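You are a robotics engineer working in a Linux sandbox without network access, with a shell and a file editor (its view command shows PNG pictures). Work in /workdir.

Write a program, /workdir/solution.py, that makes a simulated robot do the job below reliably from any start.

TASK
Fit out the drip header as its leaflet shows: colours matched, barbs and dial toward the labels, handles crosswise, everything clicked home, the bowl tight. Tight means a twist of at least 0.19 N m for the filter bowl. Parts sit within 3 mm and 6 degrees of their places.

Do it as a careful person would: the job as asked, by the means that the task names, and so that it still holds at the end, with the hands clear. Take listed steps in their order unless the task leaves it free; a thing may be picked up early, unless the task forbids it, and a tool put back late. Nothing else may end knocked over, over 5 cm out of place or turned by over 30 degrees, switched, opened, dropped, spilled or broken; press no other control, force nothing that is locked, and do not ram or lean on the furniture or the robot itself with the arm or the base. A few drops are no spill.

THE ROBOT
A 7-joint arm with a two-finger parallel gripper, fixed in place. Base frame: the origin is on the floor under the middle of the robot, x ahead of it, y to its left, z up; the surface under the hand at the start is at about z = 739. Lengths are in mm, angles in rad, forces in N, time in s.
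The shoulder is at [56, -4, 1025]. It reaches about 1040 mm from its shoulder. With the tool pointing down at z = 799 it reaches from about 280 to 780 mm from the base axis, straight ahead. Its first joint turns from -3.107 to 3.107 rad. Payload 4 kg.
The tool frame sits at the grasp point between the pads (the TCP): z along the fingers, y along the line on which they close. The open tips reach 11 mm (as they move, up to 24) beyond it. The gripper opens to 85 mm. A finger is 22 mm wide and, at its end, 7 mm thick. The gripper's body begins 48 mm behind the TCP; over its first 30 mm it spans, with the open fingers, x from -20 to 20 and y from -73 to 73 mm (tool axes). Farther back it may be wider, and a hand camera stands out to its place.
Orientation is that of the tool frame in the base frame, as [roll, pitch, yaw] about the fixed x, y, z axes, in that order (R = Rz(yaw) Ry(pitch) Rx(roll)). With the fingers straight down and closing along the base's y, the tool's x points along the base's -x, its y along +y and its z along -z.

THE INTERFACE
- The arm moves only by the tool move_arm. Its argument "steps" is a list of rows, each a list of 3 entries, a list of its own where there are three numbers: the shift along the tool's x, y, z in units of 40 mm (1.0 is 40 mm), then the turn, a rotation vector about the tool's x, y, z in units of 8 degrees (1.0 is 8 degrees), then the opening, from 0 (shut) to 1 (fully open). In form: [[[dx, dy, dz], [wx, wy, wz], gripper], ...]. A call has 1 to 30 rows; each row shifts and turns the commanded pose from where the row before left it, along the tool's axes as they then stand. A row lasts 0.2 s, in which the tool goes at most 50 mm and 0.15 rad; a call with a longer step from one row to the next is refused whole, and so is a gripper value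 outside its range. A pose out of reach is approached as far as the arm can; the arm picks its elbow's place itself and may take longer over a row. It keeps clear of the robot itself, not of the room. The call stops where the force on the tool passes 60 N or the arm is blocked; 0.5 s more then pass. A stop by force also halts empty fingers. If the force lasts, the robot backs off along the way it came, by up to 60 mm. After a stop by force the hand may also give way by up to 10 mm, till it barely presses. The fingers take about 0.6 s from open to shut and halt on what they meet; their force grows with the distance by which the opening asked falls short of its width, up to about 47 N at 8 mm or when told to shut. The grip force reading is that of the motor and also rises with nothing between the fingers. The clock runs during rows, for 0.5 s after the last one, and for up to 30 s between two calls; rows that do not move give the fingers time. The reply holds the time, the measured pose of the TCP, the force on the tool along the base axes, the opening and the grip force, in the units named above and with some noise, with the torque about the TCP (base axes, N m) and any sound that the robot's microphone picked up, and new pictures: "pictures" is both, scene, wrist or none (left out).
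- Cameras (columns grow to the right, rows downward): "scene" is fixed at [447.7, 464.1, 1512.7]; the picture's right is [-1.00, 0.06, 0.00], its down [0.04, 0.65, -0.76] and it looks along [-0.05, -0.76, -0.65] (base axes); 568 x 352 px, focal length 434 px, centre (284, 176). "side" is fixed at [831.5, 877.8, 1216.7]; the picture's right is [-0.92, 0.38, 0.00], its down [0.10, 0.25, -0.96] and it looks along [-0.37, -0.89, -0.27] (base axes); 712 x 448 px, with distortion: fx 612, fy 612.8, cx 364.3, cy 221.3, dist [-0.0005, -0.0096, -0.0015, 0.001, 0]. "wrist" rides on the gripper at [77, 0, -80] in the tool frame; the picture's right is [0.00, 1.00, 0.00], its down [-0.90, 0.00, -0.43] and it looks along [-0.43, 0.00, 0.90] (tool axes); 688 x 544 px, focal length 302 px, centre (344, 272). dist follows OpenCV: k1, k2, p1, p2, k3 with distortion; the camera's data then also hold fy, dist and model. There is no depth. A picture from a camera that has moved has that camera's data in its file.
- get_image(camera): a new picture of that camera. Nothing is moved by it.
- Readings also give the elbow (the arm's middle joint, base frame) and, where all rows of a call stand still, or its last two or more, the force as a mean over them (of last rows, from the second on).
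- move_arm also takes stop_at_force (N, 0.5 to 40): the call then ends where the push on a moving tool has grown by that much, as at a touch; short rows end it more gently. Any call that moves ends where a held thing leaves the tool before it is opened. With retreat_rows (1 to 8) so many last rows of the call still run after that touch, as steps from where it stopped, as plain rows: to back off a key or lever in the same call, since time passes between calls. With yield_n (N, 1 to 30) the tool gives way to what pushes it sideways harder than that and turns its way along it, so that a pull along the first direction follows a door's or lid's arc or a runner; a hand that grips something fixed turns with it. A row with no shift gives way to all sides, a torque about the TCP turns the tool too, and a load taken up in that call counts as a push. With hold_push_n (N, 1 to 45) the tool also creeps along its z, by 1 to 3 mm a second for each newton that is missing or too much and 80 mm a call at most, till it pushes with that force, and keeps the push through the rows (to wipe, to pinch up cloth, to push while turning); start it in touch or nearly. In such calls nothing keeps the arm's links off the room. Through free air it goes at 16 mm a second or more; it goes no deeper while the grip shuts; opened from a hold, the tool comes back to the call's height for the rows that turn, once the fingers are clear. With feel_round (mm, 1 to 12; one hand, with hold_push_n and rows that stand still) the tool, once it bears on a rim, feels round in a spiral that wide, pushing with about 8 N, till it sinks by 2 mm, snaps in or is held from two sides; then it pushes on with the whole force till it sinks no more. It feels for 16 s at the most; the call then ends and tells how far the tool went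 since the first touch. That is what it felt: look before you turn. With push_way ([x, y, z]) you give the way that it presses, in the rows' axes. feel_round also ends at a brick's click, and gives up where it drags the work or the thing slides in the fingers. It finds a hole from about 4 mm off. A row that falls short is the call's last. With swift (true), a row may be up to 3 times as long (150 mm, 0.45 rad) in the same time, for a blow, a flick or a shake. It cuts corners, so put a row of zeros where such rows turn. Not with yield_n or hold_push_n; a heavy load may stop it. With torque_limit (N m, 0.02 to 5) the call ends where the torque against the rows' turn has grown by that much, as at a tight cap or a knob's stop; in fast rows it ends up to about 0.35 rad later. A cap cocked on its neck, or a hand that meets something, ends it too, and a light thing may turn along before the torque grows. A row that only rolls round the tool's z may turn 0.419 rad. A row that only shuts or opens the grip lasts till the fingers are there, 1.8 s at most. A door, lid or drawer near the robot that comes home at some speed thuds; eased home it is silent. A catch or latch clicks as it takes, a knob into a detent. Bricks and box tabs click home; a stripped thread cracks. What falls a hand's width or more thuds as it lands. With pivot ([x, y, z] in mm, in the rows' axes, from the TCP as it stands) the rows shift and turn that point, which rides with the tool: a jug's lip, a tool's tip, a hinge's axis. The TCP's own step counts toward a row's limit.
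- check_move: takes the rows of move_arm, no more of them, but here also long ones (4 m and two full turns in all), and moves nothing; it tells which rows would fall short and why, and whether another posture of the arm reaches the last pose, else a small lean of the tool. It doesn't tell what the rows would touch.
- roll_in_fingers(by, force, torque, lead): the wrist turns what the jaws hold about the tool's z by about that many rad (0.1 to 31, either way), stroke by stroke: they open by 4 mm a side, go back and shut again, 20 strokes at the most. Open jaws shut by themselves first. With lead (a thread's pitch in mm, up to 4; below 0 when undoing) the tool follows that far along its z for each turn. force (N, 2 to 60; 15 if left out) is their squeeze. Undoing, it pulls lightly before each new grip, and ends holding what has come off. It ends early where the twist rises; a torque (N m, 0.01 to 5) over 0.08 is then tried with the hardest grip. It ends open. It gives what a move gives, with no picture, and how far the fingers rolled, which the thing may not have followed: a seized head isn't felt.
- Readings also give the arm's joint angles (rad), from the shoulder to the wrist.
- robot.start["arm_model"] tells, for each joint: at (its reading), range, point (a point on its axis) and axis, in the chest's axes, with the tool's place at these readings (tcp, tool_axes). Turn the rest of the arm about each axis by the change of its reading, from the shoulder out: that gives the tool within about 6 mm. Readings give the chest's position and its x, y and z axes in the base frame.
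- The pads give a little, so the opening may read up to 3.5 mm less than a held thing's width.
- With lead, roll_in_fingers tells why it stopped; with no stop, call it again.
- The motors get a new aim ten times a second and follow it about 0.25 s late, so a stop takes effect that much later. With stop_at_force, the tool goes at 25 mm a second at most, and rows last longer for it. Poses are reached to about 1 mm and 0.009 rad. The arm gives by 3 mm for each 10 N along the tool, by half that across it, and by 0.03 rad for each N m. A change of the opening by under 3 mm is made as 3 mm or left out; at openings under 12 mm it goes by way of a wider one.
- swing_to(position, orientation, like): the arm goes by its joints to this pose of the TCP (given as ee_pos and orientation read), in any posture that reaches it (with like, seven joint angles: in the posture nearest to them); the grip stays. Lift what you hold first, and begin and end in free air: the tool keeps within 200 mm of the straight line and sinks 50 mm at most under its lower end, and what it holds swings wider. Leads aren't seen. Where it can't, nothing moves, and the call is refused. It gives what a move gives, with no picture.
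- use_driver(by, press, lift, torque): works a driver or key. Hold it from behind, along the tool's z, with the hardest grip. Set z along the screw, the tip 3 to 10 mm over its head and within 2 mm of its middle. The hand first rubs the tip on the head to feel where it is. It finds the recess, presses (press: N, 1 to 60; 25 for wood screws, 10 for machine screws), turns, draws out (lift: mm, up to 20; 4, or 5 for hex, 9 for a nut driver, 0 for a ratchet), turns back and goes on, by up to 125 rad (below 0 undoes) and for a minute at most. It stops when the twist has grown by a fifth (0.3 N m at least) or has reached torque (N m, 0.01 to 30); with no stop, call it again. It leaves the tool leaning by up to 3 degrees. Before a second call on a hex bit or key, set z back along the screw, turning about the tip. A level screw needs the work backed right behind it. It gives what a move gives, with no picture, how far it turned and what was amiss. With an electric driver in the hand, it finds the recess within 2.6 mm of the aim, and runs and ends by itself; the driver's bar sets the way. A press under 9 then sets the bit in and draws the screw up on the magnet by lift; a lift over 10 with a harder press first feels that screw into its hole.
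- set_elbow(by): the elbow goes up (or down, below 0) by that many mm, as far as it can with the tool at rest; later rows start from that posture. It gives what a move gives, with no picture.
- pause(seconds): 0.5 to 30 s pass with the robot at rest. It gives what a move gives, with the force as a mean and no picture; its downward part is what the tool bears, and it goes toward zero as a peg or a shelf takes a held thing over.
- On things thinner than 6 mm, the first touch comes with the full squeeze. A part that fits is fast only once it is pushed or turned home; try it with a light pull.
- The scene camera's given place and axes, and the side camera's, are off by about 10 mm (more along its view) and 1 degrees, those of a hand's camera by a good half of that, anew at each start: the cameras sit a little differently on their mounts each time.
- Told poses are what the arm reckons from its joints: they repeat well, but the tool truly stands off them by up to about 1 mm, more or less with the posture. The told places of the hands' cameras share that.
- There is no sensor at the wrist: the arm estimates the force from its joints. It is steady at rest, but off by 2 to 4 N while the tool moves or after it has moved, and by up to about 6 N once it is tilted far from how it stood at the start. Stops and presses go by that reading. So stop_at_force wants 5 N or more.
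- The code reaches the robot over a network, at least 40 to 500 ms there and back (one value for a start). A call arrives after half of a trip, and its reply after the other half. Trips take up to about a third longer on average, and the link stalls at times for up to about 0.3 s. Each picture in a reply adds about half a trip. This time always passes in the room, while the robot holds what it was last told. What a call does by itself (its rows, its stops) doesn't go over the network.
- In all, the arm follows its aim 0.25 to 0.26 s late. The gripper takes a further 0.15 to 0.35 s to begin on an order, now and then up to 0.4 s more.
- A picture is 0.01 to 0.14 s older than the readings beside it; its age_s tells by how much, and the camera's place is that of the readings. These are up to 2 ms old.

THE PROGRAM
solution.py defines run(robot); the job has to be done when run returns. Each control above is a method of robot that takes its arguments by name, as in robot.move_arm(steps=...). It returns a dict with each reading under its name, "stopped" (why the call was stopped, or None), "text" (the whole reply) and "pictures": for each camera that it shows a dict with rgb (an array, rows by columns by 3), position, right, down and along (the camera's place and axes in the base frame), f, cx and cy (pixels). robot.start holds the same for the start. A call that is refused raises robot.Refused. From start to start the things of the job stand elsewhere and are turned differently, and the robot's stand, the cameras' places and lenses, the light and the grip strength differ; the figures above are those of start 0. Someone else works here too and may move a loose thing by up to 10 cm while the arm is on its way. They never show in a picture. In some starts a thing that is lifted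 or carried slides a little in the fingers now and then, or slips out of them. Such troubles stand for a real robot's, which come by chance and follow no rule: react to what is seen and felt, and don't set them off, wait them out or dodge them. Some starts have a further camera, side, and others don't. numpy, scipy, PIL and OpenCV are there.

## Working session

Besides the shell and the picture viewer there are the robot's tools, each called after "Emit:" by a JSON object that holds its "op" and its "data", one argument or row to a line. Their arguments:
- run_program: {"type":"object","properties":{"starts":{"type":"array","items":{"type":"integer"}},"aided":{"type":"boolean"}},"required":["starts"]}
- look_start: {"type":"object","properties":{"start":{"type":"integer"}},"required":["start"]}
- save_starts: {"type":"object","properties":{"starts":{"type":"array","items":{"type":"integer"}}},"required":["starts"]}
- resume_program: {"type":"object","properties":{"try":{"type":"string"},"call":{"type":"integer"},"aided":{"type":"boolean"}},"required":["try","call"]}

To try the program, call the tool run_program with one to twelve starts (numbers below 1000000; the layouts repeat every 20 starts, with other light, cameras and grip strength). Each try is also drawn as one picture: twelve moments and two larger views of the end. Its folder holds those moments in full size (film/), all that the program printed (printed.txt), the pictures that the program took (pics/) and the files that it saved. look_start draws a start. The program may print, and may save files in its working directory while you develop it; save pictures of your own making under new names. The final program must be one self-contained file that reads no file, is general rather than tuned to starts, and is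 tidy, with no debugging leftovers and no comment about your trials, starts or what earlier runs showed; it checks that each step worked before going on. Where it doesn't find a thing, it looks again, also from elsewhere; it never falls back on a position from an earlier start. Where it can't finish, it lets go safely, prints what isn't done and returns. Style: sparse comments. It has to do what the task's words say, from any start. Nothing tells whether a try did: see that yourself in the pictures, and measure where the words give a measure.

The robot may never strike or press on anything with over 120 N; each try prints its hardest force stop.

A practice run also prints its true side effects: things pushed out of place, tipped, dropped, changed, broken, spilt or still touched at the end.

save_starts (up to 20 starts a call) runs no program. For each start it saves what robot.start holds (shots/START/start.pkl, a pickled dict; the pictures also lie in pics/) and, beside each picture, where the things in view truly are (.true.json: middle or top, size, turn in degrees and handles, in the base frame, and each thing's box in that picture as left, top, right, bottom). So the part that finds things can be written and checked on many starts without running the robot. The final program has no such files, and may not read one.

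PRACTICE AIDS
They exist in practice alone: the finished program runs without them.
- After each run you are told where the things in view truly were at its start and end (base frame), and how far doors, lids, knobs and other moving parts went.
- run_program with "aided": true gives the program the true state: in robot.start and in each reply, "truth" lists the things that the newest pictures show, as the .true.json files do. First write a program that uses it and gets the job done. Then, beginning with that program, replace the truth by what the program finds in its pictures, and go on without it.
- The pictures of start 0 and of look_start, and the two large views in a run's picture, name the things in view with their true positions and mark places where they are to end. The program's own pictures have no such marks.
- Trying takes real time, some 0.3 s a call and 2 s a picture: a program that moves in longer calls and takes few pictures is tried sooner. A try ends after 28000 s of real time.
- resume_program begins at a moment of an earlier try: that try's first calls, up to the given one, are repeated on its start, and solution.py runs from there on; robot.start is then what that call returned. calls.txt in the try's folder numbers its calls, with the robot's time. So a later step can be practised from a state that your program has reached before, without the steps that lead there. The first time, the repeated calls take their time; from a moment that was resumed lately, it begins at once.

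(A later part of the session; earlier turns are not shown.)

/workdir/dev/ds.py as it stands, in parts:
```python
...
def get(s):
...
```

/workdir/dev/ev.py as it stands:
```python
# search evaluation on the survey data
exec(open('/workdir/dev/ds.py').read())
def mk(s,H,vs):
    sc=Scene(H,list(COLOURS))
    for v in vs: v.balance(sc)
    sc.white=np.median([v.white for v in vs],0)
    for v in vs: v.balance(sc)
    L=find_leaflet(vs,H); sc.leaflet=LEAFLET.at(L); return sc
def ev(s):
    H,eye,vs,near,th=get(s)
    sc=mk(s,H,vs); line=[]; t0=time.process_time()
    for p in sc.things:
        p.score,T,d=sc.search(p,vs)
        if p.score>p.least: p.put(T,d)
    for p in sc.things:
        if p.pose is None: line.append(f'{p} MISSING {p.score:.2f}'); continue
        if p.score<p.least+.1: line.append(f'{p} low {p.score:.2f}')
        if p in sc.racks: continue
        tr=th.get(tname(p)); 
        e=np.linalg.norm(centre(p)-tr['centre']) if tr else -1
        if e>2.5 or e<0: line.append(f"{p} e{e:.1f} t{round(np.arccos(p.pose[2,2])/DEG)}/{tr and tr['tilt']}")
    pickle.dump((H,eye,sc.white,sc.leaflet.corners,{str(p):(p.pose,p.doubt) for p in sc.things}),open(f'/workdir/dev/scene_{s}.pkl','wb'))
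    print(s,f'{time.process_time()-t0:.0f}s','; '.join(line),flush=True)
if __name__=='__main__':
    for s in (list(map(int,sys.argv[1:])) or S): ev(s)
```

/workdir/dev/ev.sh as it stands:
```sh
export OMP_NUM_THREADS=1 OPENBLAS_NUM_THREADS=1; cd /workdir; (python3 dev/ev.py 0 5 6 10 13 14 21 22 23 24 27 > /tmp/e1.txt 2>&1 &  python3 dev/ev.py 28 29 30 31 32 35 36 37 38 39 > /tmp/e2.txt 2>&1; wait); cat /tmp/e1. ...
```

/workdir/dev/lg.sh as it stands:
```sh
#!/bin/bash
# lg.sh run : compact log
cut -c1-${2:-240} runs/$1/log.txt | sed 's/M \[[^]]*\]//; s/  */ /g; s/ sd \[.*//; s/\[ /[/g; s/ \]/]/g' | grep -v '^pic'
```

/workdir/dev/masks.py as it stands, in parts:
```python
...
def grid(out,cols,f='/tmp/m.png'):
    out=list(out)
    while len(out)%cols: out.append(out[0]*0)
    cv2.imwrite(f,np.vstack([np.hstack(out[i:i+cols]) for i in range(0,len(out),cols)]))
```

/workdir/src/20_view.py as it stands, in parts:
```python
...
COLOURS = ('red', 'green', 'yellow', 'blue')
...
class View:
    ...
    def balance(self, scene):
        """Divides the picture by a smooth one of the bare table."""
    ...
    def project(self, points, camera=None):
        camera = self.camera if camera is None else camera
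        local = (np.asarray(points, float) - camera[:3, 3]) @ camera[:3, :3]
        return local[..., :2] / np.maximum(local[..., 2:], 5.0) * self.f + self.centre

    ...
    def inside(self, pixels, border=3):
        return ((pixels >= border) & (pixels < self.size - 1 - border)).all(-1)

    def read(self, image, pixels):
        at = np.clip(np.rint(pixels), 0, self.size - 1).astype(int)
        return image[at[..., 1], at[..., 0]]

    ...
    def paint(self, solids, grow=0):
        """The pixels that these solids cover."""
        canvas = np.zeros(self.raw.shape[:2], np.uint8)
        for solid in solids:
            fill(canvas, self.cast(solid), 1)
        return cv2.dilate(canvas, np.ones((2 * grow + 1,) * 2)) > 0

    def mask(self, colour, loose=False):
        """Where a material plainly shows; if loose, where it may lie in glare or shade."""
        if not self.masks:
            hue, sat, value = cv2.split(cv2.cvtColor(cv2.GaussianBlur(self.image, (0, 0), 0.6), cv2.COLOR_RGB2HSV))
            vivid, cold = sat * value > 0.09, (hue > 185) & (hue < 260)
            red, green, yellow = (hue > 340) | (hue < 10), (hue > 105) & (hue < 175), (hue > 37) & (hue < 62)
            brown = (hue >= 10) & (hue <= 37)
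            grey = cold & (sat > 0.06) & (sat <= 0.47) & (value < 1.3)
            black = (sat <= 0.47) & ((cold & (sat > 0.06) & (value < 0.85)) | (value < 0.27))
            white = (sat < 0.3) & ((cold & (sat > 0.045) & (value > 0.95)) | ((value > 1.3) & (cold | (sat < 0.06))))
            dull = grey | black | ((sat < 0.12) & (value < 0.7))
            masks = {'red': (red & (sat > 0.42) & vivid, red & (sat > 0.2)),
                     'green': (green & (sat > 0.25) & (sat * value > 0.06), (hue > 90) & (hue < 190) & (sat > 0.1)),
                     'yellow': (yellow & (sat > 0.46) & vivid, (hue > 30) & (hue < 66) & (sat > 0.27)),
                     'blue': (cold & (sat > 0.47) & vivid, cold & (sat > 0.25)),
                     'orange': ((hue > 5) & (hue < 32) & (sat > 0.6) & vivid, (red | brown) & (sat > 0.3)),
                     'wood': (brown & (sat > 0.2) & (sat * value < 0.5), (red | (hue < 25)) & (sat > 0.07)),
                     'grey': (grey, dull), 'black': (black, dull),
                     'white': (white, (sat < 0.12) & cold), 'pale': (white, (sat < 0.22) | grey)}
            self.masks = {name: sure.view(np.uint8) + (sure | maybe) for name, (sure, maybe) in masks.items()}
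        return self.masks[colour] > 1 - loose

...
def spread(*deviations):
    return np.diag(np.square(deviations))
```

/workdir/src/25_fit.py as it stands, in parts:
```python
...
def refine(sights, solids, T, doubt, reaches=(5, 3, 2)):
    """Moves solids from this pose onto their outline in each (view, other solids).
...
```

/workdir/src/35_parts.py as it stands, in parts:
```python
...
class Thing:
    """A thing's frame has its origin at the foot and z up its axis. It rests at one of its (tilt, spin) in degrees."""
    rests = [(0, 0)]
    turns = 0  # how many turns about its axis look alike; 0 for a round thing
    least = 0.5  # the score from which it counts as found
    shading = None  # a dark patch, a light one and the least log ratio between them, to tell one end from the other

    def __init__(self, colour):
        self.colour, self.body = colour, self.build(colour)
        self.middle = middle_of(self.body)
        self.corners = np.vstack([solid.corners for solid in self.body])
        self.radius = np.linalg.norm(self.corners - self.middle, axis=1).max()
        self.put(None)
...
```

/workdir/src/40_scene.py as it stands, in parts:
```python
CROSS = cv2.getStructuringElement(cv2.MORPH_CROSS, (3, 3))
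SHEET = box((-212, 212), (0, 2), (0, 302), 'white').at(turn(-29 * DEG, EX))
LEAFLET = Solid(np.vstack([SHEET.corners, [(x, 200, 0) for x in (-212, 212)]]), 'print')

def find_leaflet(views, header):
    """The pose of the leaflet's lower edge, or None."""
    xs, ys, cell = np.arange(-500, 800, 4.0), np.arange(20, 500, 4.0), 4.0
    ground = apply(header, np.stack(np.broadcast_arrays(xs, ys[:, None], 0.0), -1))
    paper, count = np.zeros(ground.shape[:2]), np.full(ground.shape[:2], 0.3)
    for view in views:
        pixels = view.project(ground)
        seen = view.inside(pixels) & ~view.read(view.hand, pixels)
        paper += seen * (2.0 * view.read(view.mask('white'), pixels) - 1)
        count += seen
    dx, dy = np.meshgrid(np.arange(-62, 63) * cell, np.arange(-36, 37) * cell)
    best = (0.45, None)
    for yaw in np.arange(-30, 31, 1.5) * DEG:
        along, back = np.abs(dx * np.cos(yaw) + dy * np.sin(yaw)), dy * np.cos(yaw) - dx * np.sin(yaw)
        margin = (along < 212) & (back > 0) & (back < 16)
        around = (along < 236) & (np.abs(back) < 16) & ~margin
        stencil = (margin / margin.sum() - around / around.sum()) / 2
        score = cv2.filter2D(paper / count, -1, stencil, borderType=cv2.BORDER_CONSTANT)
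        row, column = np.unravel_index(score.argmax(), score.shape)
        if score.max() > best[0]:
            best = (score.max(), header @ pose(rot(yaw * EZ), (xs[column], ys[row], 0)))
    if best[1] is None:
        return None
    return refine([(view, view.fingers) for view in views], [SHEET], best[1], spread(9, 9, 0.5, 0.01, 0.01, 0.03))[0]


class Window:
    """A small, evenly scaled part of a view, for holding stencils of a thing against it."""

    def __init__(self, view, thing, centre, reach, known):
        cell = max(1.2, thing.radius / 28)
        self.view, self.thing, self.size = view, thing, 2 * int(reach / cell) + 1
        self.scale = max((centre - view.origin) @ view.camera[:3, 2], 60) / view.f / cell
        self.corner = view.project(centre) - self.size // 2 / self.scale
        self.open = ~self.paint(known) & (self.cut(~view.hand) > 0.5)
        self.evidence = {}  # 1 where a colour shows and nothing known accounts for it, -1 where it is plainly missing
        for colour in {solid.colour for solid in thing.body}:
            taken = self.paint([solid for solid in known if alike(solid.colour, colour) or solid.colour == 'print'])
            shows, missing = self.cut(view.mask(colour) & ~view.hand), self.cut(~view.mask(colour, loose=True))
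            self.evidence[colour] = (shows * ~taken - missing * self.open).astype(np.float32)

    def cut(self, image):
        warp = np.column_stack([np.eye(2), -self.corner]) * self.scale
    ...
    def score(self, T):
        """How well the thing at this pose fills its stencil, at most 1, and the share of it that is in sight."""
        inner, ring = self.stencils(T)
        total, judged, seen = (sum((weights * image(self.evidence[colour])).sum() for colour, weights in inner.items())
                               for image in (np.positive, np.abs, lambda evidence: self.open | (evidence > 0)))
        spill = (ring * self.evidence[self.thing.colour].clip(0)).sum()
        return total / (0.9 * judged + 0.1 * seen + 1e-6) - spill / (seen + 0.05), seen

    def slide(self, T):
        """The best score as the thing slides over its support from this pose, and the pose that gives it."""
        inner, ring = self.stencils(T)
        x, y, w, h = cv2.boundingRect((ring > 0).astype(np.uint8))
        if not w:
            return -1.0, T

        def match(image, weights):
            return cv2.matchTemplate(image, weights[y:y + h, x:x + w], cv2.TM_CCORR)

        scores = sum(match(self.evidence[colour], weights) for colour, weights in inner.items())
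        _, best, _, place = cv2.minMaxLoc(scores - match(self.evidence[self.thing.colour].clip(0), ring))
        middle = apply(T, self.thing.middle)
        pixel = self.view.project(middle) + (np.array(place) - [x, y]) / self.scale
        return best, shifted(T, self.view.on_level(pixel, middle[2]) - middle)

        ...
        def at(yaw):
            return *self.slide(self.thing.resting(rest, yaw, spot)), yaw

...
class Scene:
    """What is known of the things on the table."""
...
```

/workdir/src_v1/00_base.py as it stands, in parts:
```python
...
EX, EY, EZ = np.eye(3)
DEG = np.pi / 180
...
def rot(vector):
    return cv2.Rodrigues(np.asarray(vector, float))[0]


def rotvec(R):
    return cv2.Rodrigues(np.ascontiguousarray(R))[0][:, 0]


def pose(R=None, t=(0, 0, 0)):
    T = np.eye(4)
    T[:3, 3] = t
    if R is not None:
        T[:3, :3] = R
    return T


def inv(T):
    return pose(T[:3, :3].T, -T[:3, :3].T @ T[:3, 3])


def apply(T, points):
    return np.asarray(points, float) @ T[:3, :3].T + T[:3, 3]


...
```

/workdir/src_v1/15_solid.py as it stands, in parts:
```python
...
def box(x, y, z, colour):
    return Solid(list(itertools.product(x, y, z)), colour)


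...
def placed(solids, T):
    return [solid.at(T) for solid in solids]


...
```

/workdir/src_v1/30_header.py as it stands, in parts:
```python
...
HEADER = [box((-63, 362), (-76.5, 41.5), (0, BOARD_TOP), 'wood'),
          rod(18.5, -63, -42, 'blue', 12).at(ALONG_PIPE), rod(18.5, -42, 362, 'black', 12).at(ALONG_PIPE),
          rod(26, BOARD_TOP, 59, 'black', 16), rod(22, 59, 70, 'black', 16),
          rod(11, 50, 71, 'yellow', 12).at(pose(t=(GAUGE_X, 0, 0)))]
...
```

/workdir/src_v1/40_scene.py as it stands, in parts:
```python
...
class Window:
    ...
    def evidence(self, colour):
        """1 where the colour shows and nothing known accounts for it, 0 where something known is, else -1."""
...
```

```bash
cd /workdir; python3 dev/show.py '10:green tap' '22:green tap' '31:yellow tap' '39:green tap' '37:yellow cartridge' '39:red cartridge' & cat > /tmp/a.py <<'E'
exec(open('/workdir/dev/ev.py').read().split("if __name__")[0])
H,eye,vs,near,th=get(27); sc=Scene(H,list(COLOURS))
for v in vs: v.balance(sc)
sc.white=np.median([v.white for v in vs],0)
for v in vs: v.balance(sc)
grid([cv2.resize(f(v),None,fx=.5,fy=.5) for i in (1,4,5,6) for v in [vs[i]] for f in (gam,maskpic)],4,'/tmp/m2.png')
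E
python3 /tmp/a.py; wait
```

```text
(no output)
```

View /tmp/m.png

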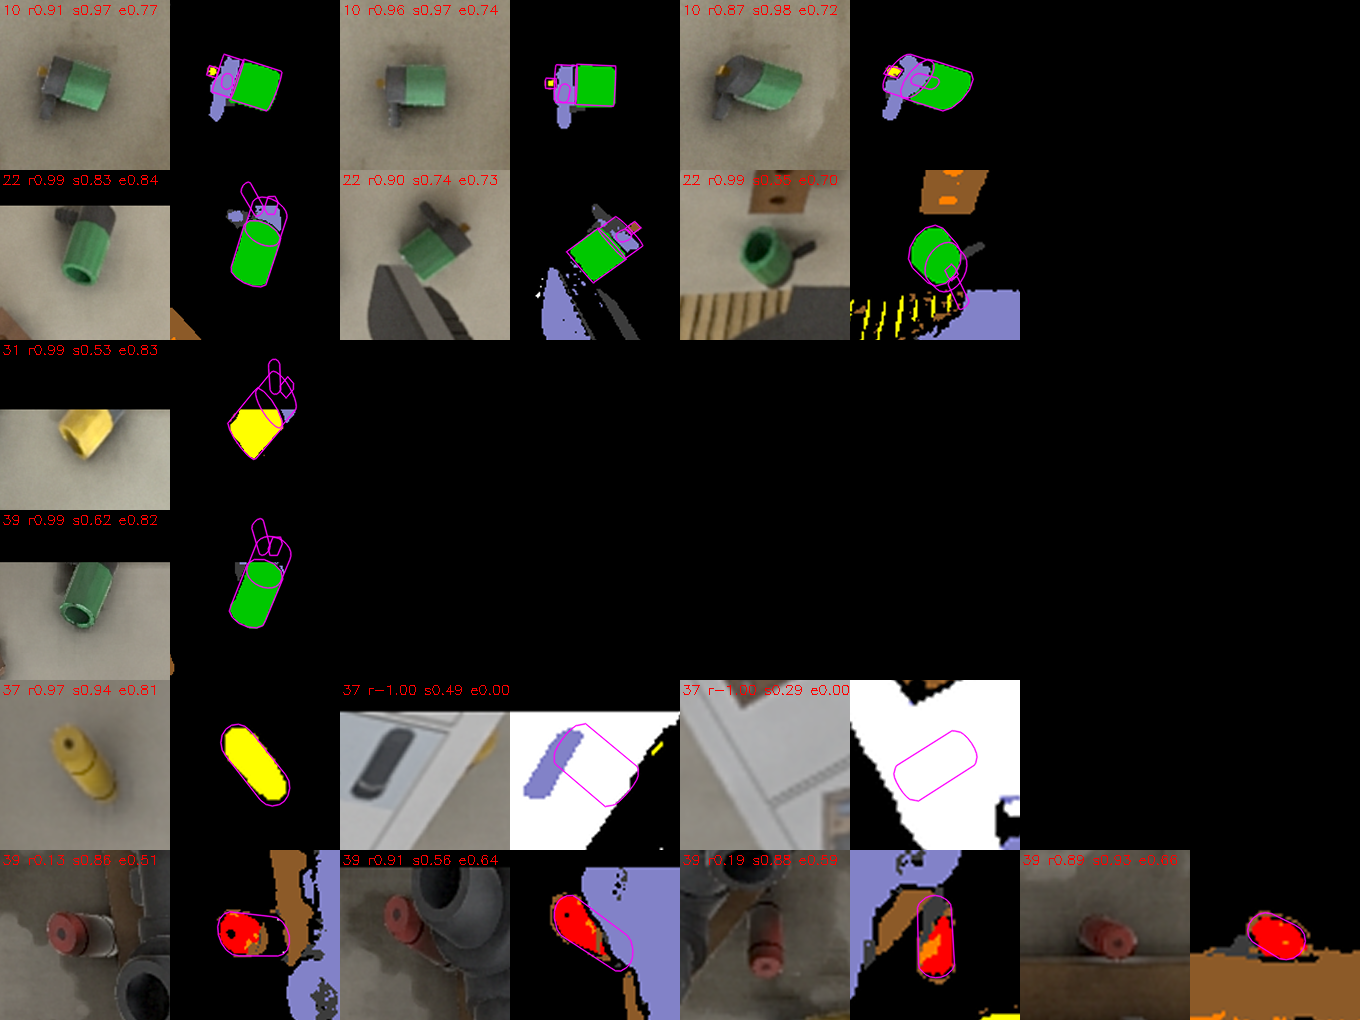

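View /tmp/m2.png

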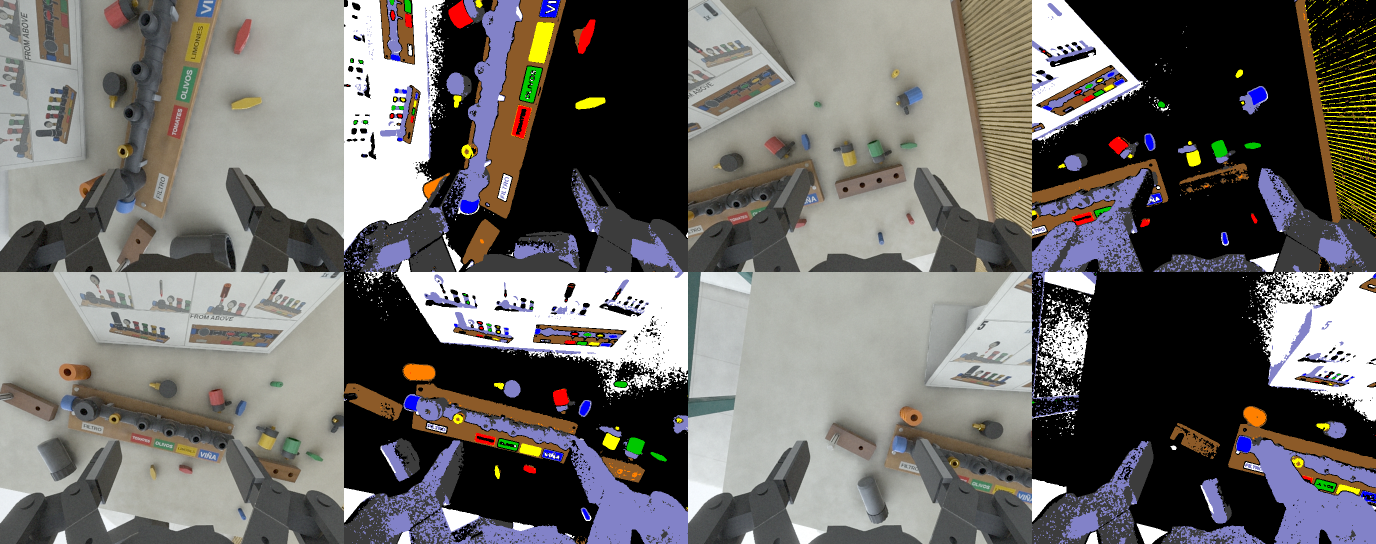

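```bash
cd /workdir; python3 - <<'E'
p='src/40_scene.py'; s=open(p).read()
a=s.index("def find_leaflet"); b=s.index("class Window")
s=s[:a]+'''def find_leaflet(views, header):
    """The pose of the leaflet's lower edge, where bluish paper meets the table, or None."""
    xs, ys, cell = np.arange(-500, 800, 4.0), np.arange(20, 500, 4.0), 4.0
    ground = apply(header, np.stack(np.broadcast_arrays(xs, ys[:, None], 0.0), -1))
    paper, count = np.zeros(ground.shape[:2]), np.full(ground.shape[:2], 0.3)
    for view in views:
        pixels = view.project(ground)
        seen = view.inside(pixels) & ~view.read(view.hand, pixels)
        paper += seen * (np.log(view.read(view.image, pixels) + 0.02) @ [-1, 0, 1]).clip(-0.05, 0.25)
        count += seen
    dx, dy = np.meshgrid(np.arange(-62, 63) * cell, np.arange(-36, 37) * cell)
    best = (0.03, None)
    for yaw in np.arange(-30, 31, 1.5) * DEG:
        along, back = np.abs(dx * np.cos(yaw) + dy * np.sin(yaw)), dy * np.cos(yaw) - dx * np.sin(yaw)
        margin = (along < 212) & (back > 0) & (back < 16)
        around = (along < 236) & (np.abs(back) < 16) & ~margin
        score = cv2.filter2D(paper / count, -1, margin / margin.sum() - around / around.sum(), borderType=cv2.BORDER_CONSTANT)
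        row, column = np.unravel_index(score.argmax(), score.shape)
        if score.max() > best[0]:
            best = (score.max(), header @ pose(rot(yaw * EZ), (xs[column], ys[row], 0)))
    if best[1] is None:
        return None
    sights = [(view, view.fingers) for view in views]
    return refine(sights, [SHEET], best[1], spread(15, 15, 0.5, 0.01, 0.01, 0.03), (14, 8, 4))[0]


'''+s[b:]
s=s.replace("box((-212, 212), (0, 2), (0, 302), 'white')","box((-212, 212), (0, 2), (0, 302), 'grey')")
s=s.replace("""            self.evidence[colour] = (shows * ~taken - missing * self.open).astype(np.float32)
""","""            self.evidence[colour] = (shows * ~taken - missing * self.open).astype(np.float32)
        self.shows = np.max(list(self.evidence.values()), 0).clip(0)
""")
s=s.replace("(ring * self.evidence[self.thing.colour].clip(0)).sum()","(ring * self.shows).sum()").replace("match(self.evidence[self.thing.colour].clip(0), ring)","match(self.shows, ring)")
open(p,'w').write(s)
p='src/20_view.py'; s=open(p).read()
s=s.replace("sure.view(np.uint8) + (sure | maybe) for","sure.view(np.uint8) + (sure | maybe | (value < 0.4)) for")
open(p,'w').write(s)
p='src/35_parts.py'; s=open(p).read()
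s=s.replace("least = 0.5 ","least = 0.45 ")
open(p,'w').write(s)
E
cat > /tmp/a.py <<'E'
exec(open('/workdir/dev/ev.py').read().split("if __name__")[0])
out=[]
for s in S:
    H,eye,vs,near,th=get(s); sc=Scene(H,list(COLOURS))
    for v in vs: v.balance(sc)
    sc.white=np.median([v.white for v in vs],0)
    for v in vs: v.balance(sc)
    L=find_leaflet(vs,H)
    if L is None: print(s,'none'); continue
    E=inv(H)@L; print(s,E[:3,3],rotvec(E[:3,:3])/DEG); sc.leaflet=LEAFLET.at(L)
    v=max(vs,key=lambda v:v.inside(v.project(apply(L,[(x,y,y*1.8) for x in range(-220,221,20) for y in (0,30,60,90,120)]))).mean())
    im=gam(v,.7).copy(); cs,_=cv2.findContours(v.paint([sc.leaflet]).astype(np.uint8),cv2.RETR_LIST,cv2.CHAIN_APPROX_NONE); cv2.drawContours(im,cs,-1,(255,0,255),2); cv2.putText(im,str(s),(2,540),0,1.5,(0,0,255),2); out.append(cv2.resize(im,None,fx=.37,fy=.37,interpolation=cv2.INTER_AREA))
grid(out,6)
E
python3 /tmp/a.py
```

```text
0 [177.27 331.32  -0.02] [-0.    0.05  9.22]
5 [134.3  192.36   1.59] [-0.77  0.02 -0.08]
6 [262.77 205.22   1.08] [-0.49  0.41  6.2 ]
10 [202.93 201.45   1.  ] [-0.47 -0.64 -1.58]
13 [135.58 180.04   0.38] [-0.21 -0.86 -2.51]
14 [ 38.54 176.81   0.76] [-0.31 -0.63  6.36]
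21 [126.95 207.65   2.27] [-0.87 -0.52 -8.95]
22 [169.97 194.85   1.36] [-0.29 -0.13 -0.55]
23 [193.68 179.59   1.54] [-0.25 -0.11  2.88]
24 [ 38.27 185.6    0.96] [-0.24 -0.29 12.73]
27 [181.54 195.26   1.11] [-0.14 -0.14 11.2 ]
28 [102.31 207.6    0.76] [-0.14 -0.36 -4.81]
29 [112.6  176.37   1.35] [-0.27  0.04 -1.48]
30 [203.62 199.12   1.9 ] [-0.75  0.26 -1.14]
31 [ 46.19 195.85   2.33] [-0.88 -0.19  8.21]
32 [ 88.73 194.07   0.91] [-0.16 -0.53  5.7 ]
35 [146.02 187.31   1.4 ] [-0.11 -0.06  7.09]
36 [ 76.11 204.92   1.68] [-0.41 -0.09  4.37]
37 [ 77.38 186.37   2.03] [ -0.59  -0.1  -10.46]
38 [161.15 184.66   1.8 ] [-0.36  0.03 -2.81]
39 [102.3  198.29   0.6 ] [-0.04 -0.16  4.44]
```

View /tmp/m.png

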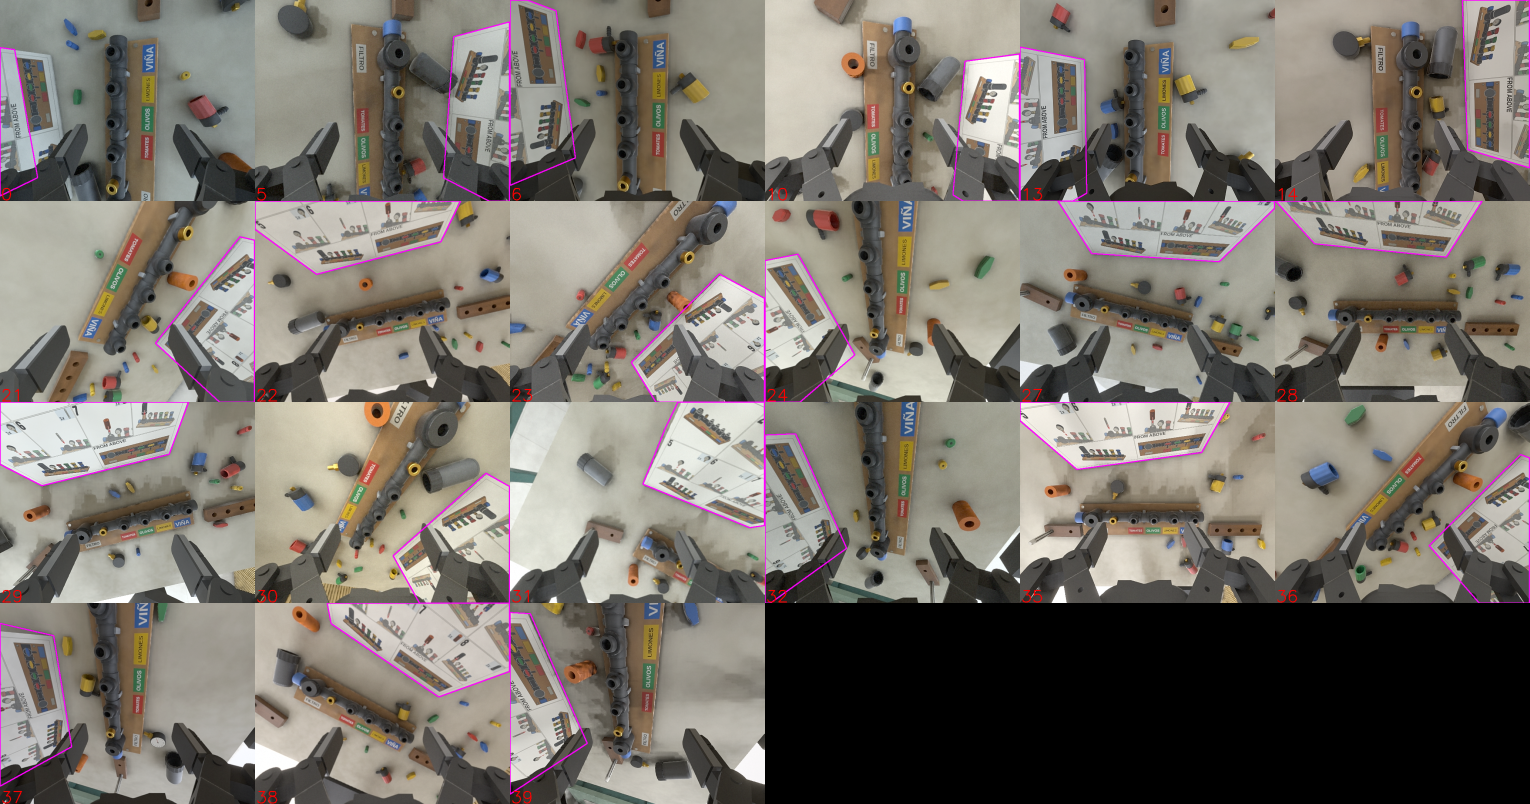

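```bash
cd /workdir; python3 - <<'E'
p='src/40_scene.py'; s=open(p).read()
s=s.replace("paper += seen * (np.log(view.read(view.image, pixels) + 0.02) @ [-1, 0, 1]).clip(-0.05, 0.25)","paper += seen * np.abs(np.log(view.read(view.image, pixels) + 0.02) @ [-1, 0, 1]).clip(0, 0.2)")
s=s.replace("np.arange(20, 500, 4.0)","np.arange(60, 500, 4.0)").replace("where bluish paper meets the table","where the table's colour ends")
open(p,'w').write(s)
E
python3 /tmp/a.py | cut -c1-30 | tr '\n' ';'; bash dev/ev.sh
```

```text
0 [149.85 185.42   0.3 ] [-0.3;5 [196.49  48.34   0.39] [-0.2;6 [262.77 205.22   1.08] [-0.4;10 [211.8   47.92   0.6 ] [-0.;13 [135.58 180.04   0.38] [-0.;14 [147.65  48.42   0.56] [-0.;21 [149.92  49.7    0.36] [-0.;22 [169.97 194.85   1.36] [-0.;23 [200.87  50.16   2.32] [-1.;24 [ 38.48 185.44   0.94] [-0.;27 [181.53 195.26   1.11] [-0.;28 [102.32 207.62   0.78] [-0.;29 [150.13  48.76   3.14] [-2.;30 [203.62 199.12   1.9 ] [-0.;31 [ 46.18 195.85   2.35] [-0.;32 [ 88.69 194.06   1.  ] [-0.;35 [76.81 50.23  2.11] [-1.2  ;36 [169.33  49.83   2.27] [-1.;37 [ 77.38 186.38   2.03] [ -0;38 [161.09 184.55   1.73] [-0.;39 [42.46 57.95  0.21] [-0.25 ;0 22s 
5 15s red tap MISSING -0.07; green tap MISSING 0.00; blue tap MISSING 0.00; bowl MISSING -0.11
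6 18s 
10 17s bowl MISSING 0.41; red handle MISSING 0.28; green cartridge MISSING 0.00; yellow cartridge MISSING 0.00
13 17s 
14 18s red tap MISSING 0.39; yellow tap MISSING 0.29; bowl MISSING 0.21
21 20s disc pack MISSING 0.00; green tap e2.6 t87/90; yellow tap MISSING 0.15
22 26s 
23 17s disc pack MISSING 0.00; red tap MISSING -0.10; green tap e2.5 t89/90; blue tap MISSING -0.49; green cartridge MISSING 0.00
24 22s 
27 23s 
28 30s 
29 21s spine e2.9 t0/0; yellow handle MISSING -0.21; blue handle MISSING -0.06
30 22s 
31 24s yellow tap e15.8 t90/90
32 27s 
35 28s disc pack MISSING 0.00; gauge MISSING 0.10
36 17s disc pack MISSING 0.00; red tap MISSING -0.22; yellow tap MISSING 0.33; red cartridge MISSING 0.00; yellow cartridge MISSING 0.00
37 24s 
38 22s green tap e2.9 t91/90; yellow cartridge e2.6 t0/0
39 27s short rack MISSING 0.00; disc pack MISSING 0.00; spine MISSING 0.28
```

```bash
cd /workdir; python3 - <<'E'
p='src/40_scene.py'; s=open(p).read()
s=s.replace("""        seen = view.inside(pixels) & ~view.read(view.hand, pixels)
        paper""","""        seen = view.inside(pixels) & ~view.read(view.hand | view.paint(placed(HEADER, header), 3), pixels)
        paper""")
s=s.replace("np.arange(60, 500, 4.0)","np.arange(100, 500, 4.0)").replace("""    best = (0.03, None)""","""    best = (0.03, None)""")
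s=s.replace("around / around.sum(), borderType=cv2.BORDER_CONSTANT)","around / around.sum(), borderType=cv2.BORDER_REPLICATE)")
open(p,'w').write(s)
E
python3 /tmp/a.py | cut -c1-19 | tr '\n' ';'; bash dev/ev.sh
```

```text
0 [149.85 185.42   ;5 [134.3  192.36   ;6 [262.77 205.22   ;10 [202.94 201.47  ;13 [135.58 180.04  ;14 [ 38.46 176.9   ;21 [126.95 207.65  ;22 [169.97 194.85  ;23 [193.66 179.63  ;24 [ 38.48 185.44  ;27 [181.53 195.26  ;28 [102.32 207.62  ;29 [112.6  176.37  ;30 [203.62 199.12  ;31 [ 46.18 195.85  ;32 [ 88.69 194.06  ;35 [146.06 187.31  ;36 [ 76.11 204.92  ;37 [ 77.38 186.38  ;38 [161.09 184.55  ;39 [102.32 198.05  ;0 26s 
5 28s 
6 27s 
10 30s 
13 26s 
14 26s 
21 27s green tap e2.6 t87/90; bowl e2.5 t92/92
22 31s 
23 27s green tap e2.5 t89/90
24 30s 
27 30s 
28 31s 
29 33s spine e2.9 t0/0
30 30s 
31 39s yellow tap e15.8 t90/90
32 30s 
35 24s 
36 28s 
37 30s 
38 32s green tap e2.9 t91/90; yellow cartridge e2.6 t0/0
39 30s 
```

```bash
cd /workdir; cat dev/h_x1.py; bash dev/lg.sh 008_start5 330 | head -70; grep -h -o "heard[^|]*" runs/00[6-9]*/log.txt | sort | uniq -c
```

```text
exec(open('/workdir/dev/x.py').read())
def run(robot):
    x=X(robot); by=x.by; A=x.arm; P=x.P
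    def drop(p,lean):
        x.pick(p,[(p.pose,0)],60,25*DEG)
        c=x.H@np.array([150,-170,0,1]) if x.n!=0 else x.H@np.array([420,-250,0,1])
        G=p.resting((lean,0),1.0,c[:3]+45*EZ)
        best=min((p.resting((lean,0),a,c[:3]+45*EZ)@turn(b) for a in np.arange(12)*np.pi/6 for b in ([0] if p.turns else np.arange(4)*np.pi/2)),key=lambda G:strain_at(P.model,(G@inv(P.hold))[None],60)[0])
        x.over(best,60); x.goto(best); A.set_gap(70); x.state('dropped'); P.held=None; A.rise(80); A.rest(8); x.pic(); x.true(p)
        t=x.truth.get(tname(p))
        if t:
            c=np.array(t['centre']); info=[]
            for k,a in enumerate(np.arange(3)*2*np.pi/3):
                try: P.look(c*[1,1,0]+(TABLE+170)*EZ+110*level(a),c); log('LOOK',p,c.tolist(),t['yaw'],t['tilt'])
                except Trouble as e: log(e)
    if x.n==6:
        b=by['bowl']; x.stand(b); pl=x.pick(b,x.seats(b),50,25*DEG); x.over(pl.goal,50); x.feel(pl.goal,11,[(0,0)],force=10)
        A.follow([A.tool@turn(0.1*(j+1)) for j in range(10)],hold_push_n=8); x.state('turned')
        A.call('roll_in_fingers',by=25.0,force=30,torque=0.25,lead=3); x.state('rolled'); x.pic(); x.true(b)
        for tq in (0.3,0.45,0.7,1.2):
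            A.call('roll_in_fingers',by=3.0,force=60,torque=tq,lead=3); x.state(f'rolled {tq}'); x.pic(); x.true(b)
    else:
        for name,lean in {0:(('red cartridge',50),('green handle',60)),13:(('spine',45),('red cartridge',30)),14:(('disc pack',50),('yellow handle',70)),5:(('blue handle',40),('spine',30))}[x.n]:
            try: drop(by[name],lean)
            except Trouble as e: log(name,e)
green tap plan 3.12 tilts 37.60578336661374 52.5 52 52 [13.41 3.66 27.67] 0.5
 true green tap [416.17 192.15 14.29] yaw 28 tilt 90
 moved [-0.21 -0.19 -0.07] [-0. 0.45 -0.45] [415.9 192.16 14.15]
 down True None [-0.4 2.3 2.1]
 moved [-0.1 -0.54 -0.7] [-0.24 -0.21 0.04]
 grip 32.8 38.8 [-0.3 2.5 2.3]
 true green tap [416.17 192.15 88.29] yaw 28 tilt 90
 hold change (tool) [-0.38 -0.4 0.49] [-0.02 -0.57 -0.22] gap 32.8 est [415.51 193.55 87.84]
 true green tap [448.06 252.22 106.29] yaw -75 tilt 1
 hold change (tool) [-0.56 0.25 0.13] [-0.74 0.23 -0.81] gap 32.8 est [446.95 252.31 104.56]
 set t28.4 [458.06 256.15 -1.3] [0.35 -0.17 -75.05] F [-1.06 -0.07 2.3] gap 32.8 stopped in row 5: the force on the tool changed by as much as was asked; the commanded pose now lies on the row's line, as far along as the tool got
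 open t29.7 [457.07 255.3 -1.3] [0.35 -0.17 -75.05] F [-1.41 -0.56 1.1] gap 52.0 
 true green tap [448.06 252.22 30.29] yaw -74 tilt 0
green tap plan 2.95 tilts 29.99999999999999 29.99999999999999 52 52 [1.62 -6.05 31.84] 0.5
 true green tap [448.06 252.22 30.29] yaw -74 tilt 0
 moved [0.17 0.74 -0.12] [-0.01 -0.01 0.04] [447.39 252.82 30.68]
 down True None [0.5 -1. 3.2]
 moved [-0.08 0.14 -0.89] [0.13 0.05 0.05]
 grip 32.8 38.8 [1.7 -0.3 1.7]
 true green tap [448.77 251.51 105.29] yaw -75 tilt 0
 hold change (tool) [-0.25 0.84 0.65] [-0.17 0.37 0.27] gap 32.8 est [448.14 251.79 104.12]
 true green tap [196.74 -9.82 141.29] yaw 0 tilt 1
 hold change (tool) [0.88 0.16 -0.85] [0.41 -0.41 -0.45] gap 32.8 est [195.81 -10.76 140.39]
 off(0, 0) t69.4 [195.71 -0.27 75.75] [-0.25 -0.08 0.39] F [-0.85 0.28 2.7] gap 32.8 
 felt t72.2 [195.94 0.75 58.92] [0.29 0.11 -0.1] F [-1.13 -1.55 3.9] gap 32.8 the tool went since the first touch: [0.1, -0.7, -12.5] | stopped in row 2: it sank and bears again, or is held from two sides; the commanded pose is now the measured one
 off(1.5, 0) t77.1 [196.61 -0.3 76.12] [0.3 0.06 -0.13] F [-0.35 0.5 0.8] gap 32.8 
 felt t85.7 [196.41 0.47 59.02] [-0.49 -0.09 -0.67] F [0.71 -0.28 3.] gap 32.8 the tool went since the first touch: [1.0, -0.3, 0.2] | stopped in row 2: it sank and bears again, or is held from two sides; the commanded pose is now the measured one
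 off(-1.5, -1.5) t87.9 [194.04 -1.41 75.68] [-0.04 0.23 -0.1] F [-0.85 -1.41 1.5] gap 32.8 
 felt t99.9 [196.41 0.73 59.07] [0.6 0.5 -0.5] F [-2.41 -1.27 1.9] gap 32.8 the tool went since the first touch: [-1.0, -2.7, -12.8] | stopped in row 2: it sank and bears again, or is held from two sides; the commanded pose is now the measured one
 true green tap [196.74 -9.82 90.29] yaw 0 tilt 1
 push20 t102.1 [196.19 1.09 58.64] [1.12 0.79 -0.53] F [-2.91 -5.87 20.] gap 32.8 
 push30 t103.9 [196.08 1. 57.27] [1.34 0.85 -0.53] F [-2.27 -9.05 30.6] gap 32.8 heard: snap
 open t106.1 [196.1 0.79 57.16] [1.23 0.82 -0.53] F [-1.34 -0.78 1.1] gap 52.0 
 true green tap [196.03 -10.53 89.29] yaw 0 tilt 0
green handle plan 1.51 tilts 0.002049696447885543 0.0 58 58 [0. 0. 27.06] 0.0
 true green handle [536.19 23.73 8.29] yaw 38 tilt 0
 moved [-0.22 0.07 -0.03] [0. -0. -2.34] [535.68 23.43 8.76]
 down True None [-0.8 0.8 1.2]
 moved [0.03 -0.13 -0.65] [0.02 0.01 -0.15]
 grip 40.0 38.9 [-0.8 0.8 1.2]
 true green handle [535.48 23.02 83.29] yaw 38 tilt 0
 hold change (tool) [-0.53 -0.17 0.73] [-0.01 -0.68 0.11] gap 40.0 est [535.01 22.67 82.27]
 true green handle [196.04 2.2 164.29] yaw 0 tilt 0
 hold change (tool) [-0.77 0.15 0.83] [-0.04 -0.76 -0.1] gap 40.0 est [195.9 1.34 163.02]
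 off(0, 0) t138.1 [197. -0.12 122.51] [-0.09 -0.05 179.85] F [-0.78 -0.07 3.3] gap 40.0 
 felt t143.0 [196.6 -1.26 109.62] [0.27 0.85 179.85] F [0.07 -0.64 1.7] gap 40.0 the tool went since the first touch: [-0.9, 1.3, -7.7] | stopped in row 2: it sank and bears again, or is held from two sides; the commanded pose is now the measured one
 off(1.5, 0) t144.9 [197.58 0.03 123.1] [0.09 -0.32 179.85] F [-0.35 -1.06 0.2] gap 40.0 
 felt t151.7 [196.17 -1.25 109.42] [0.09 1.03 179.85] F [-0.43 -0.71 1.5] gap 40.0 the tool went since the first touch: [0.4, 1.9, -7.8] | stopped in row 2: it sank and bears again, or is held from two sides; the commanded pose is now the measured one
 off(-1.5, -1.5) t156.5 [194.74 -1.42 123.4] [-0.54 -0.41 179.61] F [-0.71 -1.98 1.5] gap 40.0 
 felt t163.9 [196.53 -1.47 109.51] [0.27 0.4 179.74] F [-2.19 -1.06 3.9] gap 40.0 the tool went since the first touch: [-1.6, -1.5, -7.7] | stopped in row 2: it sank and bears again, or is held from two sides; the commanded pose is now the measured one
 true green handle [196.75 0.07 120.29] yaw 0 tilt 1
 push20 t166.1 [196.46 -0.6 108.91] [0.27 0.13 179.74] F [-1.56 -6.08 19.4] gap 40.0 
 push30 t168.0 [196.05 -0.73 107.8] [0.45 -0.59 179.8] F [-2.34 -9.97 29.9] gap 40.0 heard: snap
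 open t169.7 [195.84 -0.2 107.7] [0.45 -0.68 179.8] F [-0.99 -0.14 2.7] gap 58.0 
 true green handle [196.75 0.07 119.29] yaw 0 tilt 0
      5 heard: snap
      4 heard: snap 
      1 heard: thud
```

```bash
cd /workdir; bash dev/lg.sh 009_start6 600 | tail -24; grep -h -o "feel[^|]*\|felt[^|]*it [^|]*" runs/00[8-9]*/log.txt | sed 's/.*gap [0-9.]*//; s/[0-9.-]\+/N/g' | sort | uniq -c | sort -rn | cut -c1-420 | head
```

```text
bowl plan 0.37 tilts 0.0 0.0 68 68 [0. 0. 71.43] 0.4
 true bowl [-41.01 139.48 53.03] yaw -59 tilt 0
 moved [-0.35 1.58 -0.] [-0. 0.02 0.22] [-40.99 139.05 53.53]
 down True None [-0.4 -0.3 0.3]
 moved [-0.16 -0.32 0.36] [0.03 0.09 -3.62]
 grip 48.5 37.5 [-0.2 -0.4 0.3]
 true bowl [-41.01 139.48 129.03] yaw -59 tilt 0
 hold change (tool) [-0.07 -0.37 0.64] [-0.16 -0.17 0.9] gap 48.5 est [-41.29 139. 128.75]
 true bowl [0.03 -0.51 162.03] yaw -40 tilt 0
 hold change (tool) [0.25 0.18 -0.35] [-0.95 0.69 -0.09] gap 48.5 est [0.64 -0.11 162.31]
 off(0, 0) t67.4 [0.17 0.58 72.41] [-0.08 0.06 -134.78] F [-0.2 0.3 -1.3] gap 48.5 
 felt t84.8 [0.72 -0.2 67.11] [0.87 -0.2 -135.46] F [0.2 -7.4 8.2] gap 48.5 the tool went since the first touch: [0.0, 0.0, -0.2]
 true bowl [0.03 -0.51 121.03] yaw -41 tilt 0
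 turned t87.6 [0.58 -1.76 66.63] [-0.58 2.12 167.24] F [1.8 -5.7 7.] gap 48.5 
 rolled t154.6 [-1.75 -2.96 61.26] [-1.3 1.93 6.33] F [0.4 0.3 -1.7] gap 71.5 fingers rolled: 15.359 | strokes: 6
 true bowl [0.03 -0.51 113.03] yaw 100 tilt 0
 rolled 0.3 t191.5 [-0.6 -3. 61.15] [-1.41 1.91 50.74] F [-0.6 0.9 -1.6] gap 71.5 fingers rolled: 2.304 | strokes: 4 | stopped: the twist at the wrist rose to the torque asked for
 true bowl [0.03 -0.51 112.03] yaw -35 tilt 0
 rolled 0.45 t205.5 [-0.25 -2.33 62.03] [-1.1 1.29 45.08] F [0.3 -0.4 -3.] gap 72.0 fingers rolled: 0.017 | strokes: 2 | stopped: the twist at the wrist rose to the torque asked for
 true bowl [0.03 -0.51 112.03] yaw -39 tilt 0
 rolled 0.7 t226.7 [-0.08 -2.73 62.43] [-1. 1.33 41.47] F [-1.1 1.5 -1.] gap 72.5 fingers rolled: 0.017 | strokes: 2 | stopped: the twist at the wrist rose to the torque asked for
 true bowl [0.03 -0.51 112.03] yaw -40 tilt 0
 rolled 1.2 t252.2 [1.76 -1.45 63.12] [-1.17 1.26 131.89] F [0.4 -0.3 -0.9] gap 73.5 fingers rolled: 0.279 | strokes: 2 | stopped: the twist at the wrist rose to the torque asked for
 true bowl [0.03 -0.51 112.03] yaw -37 tilt 0
```

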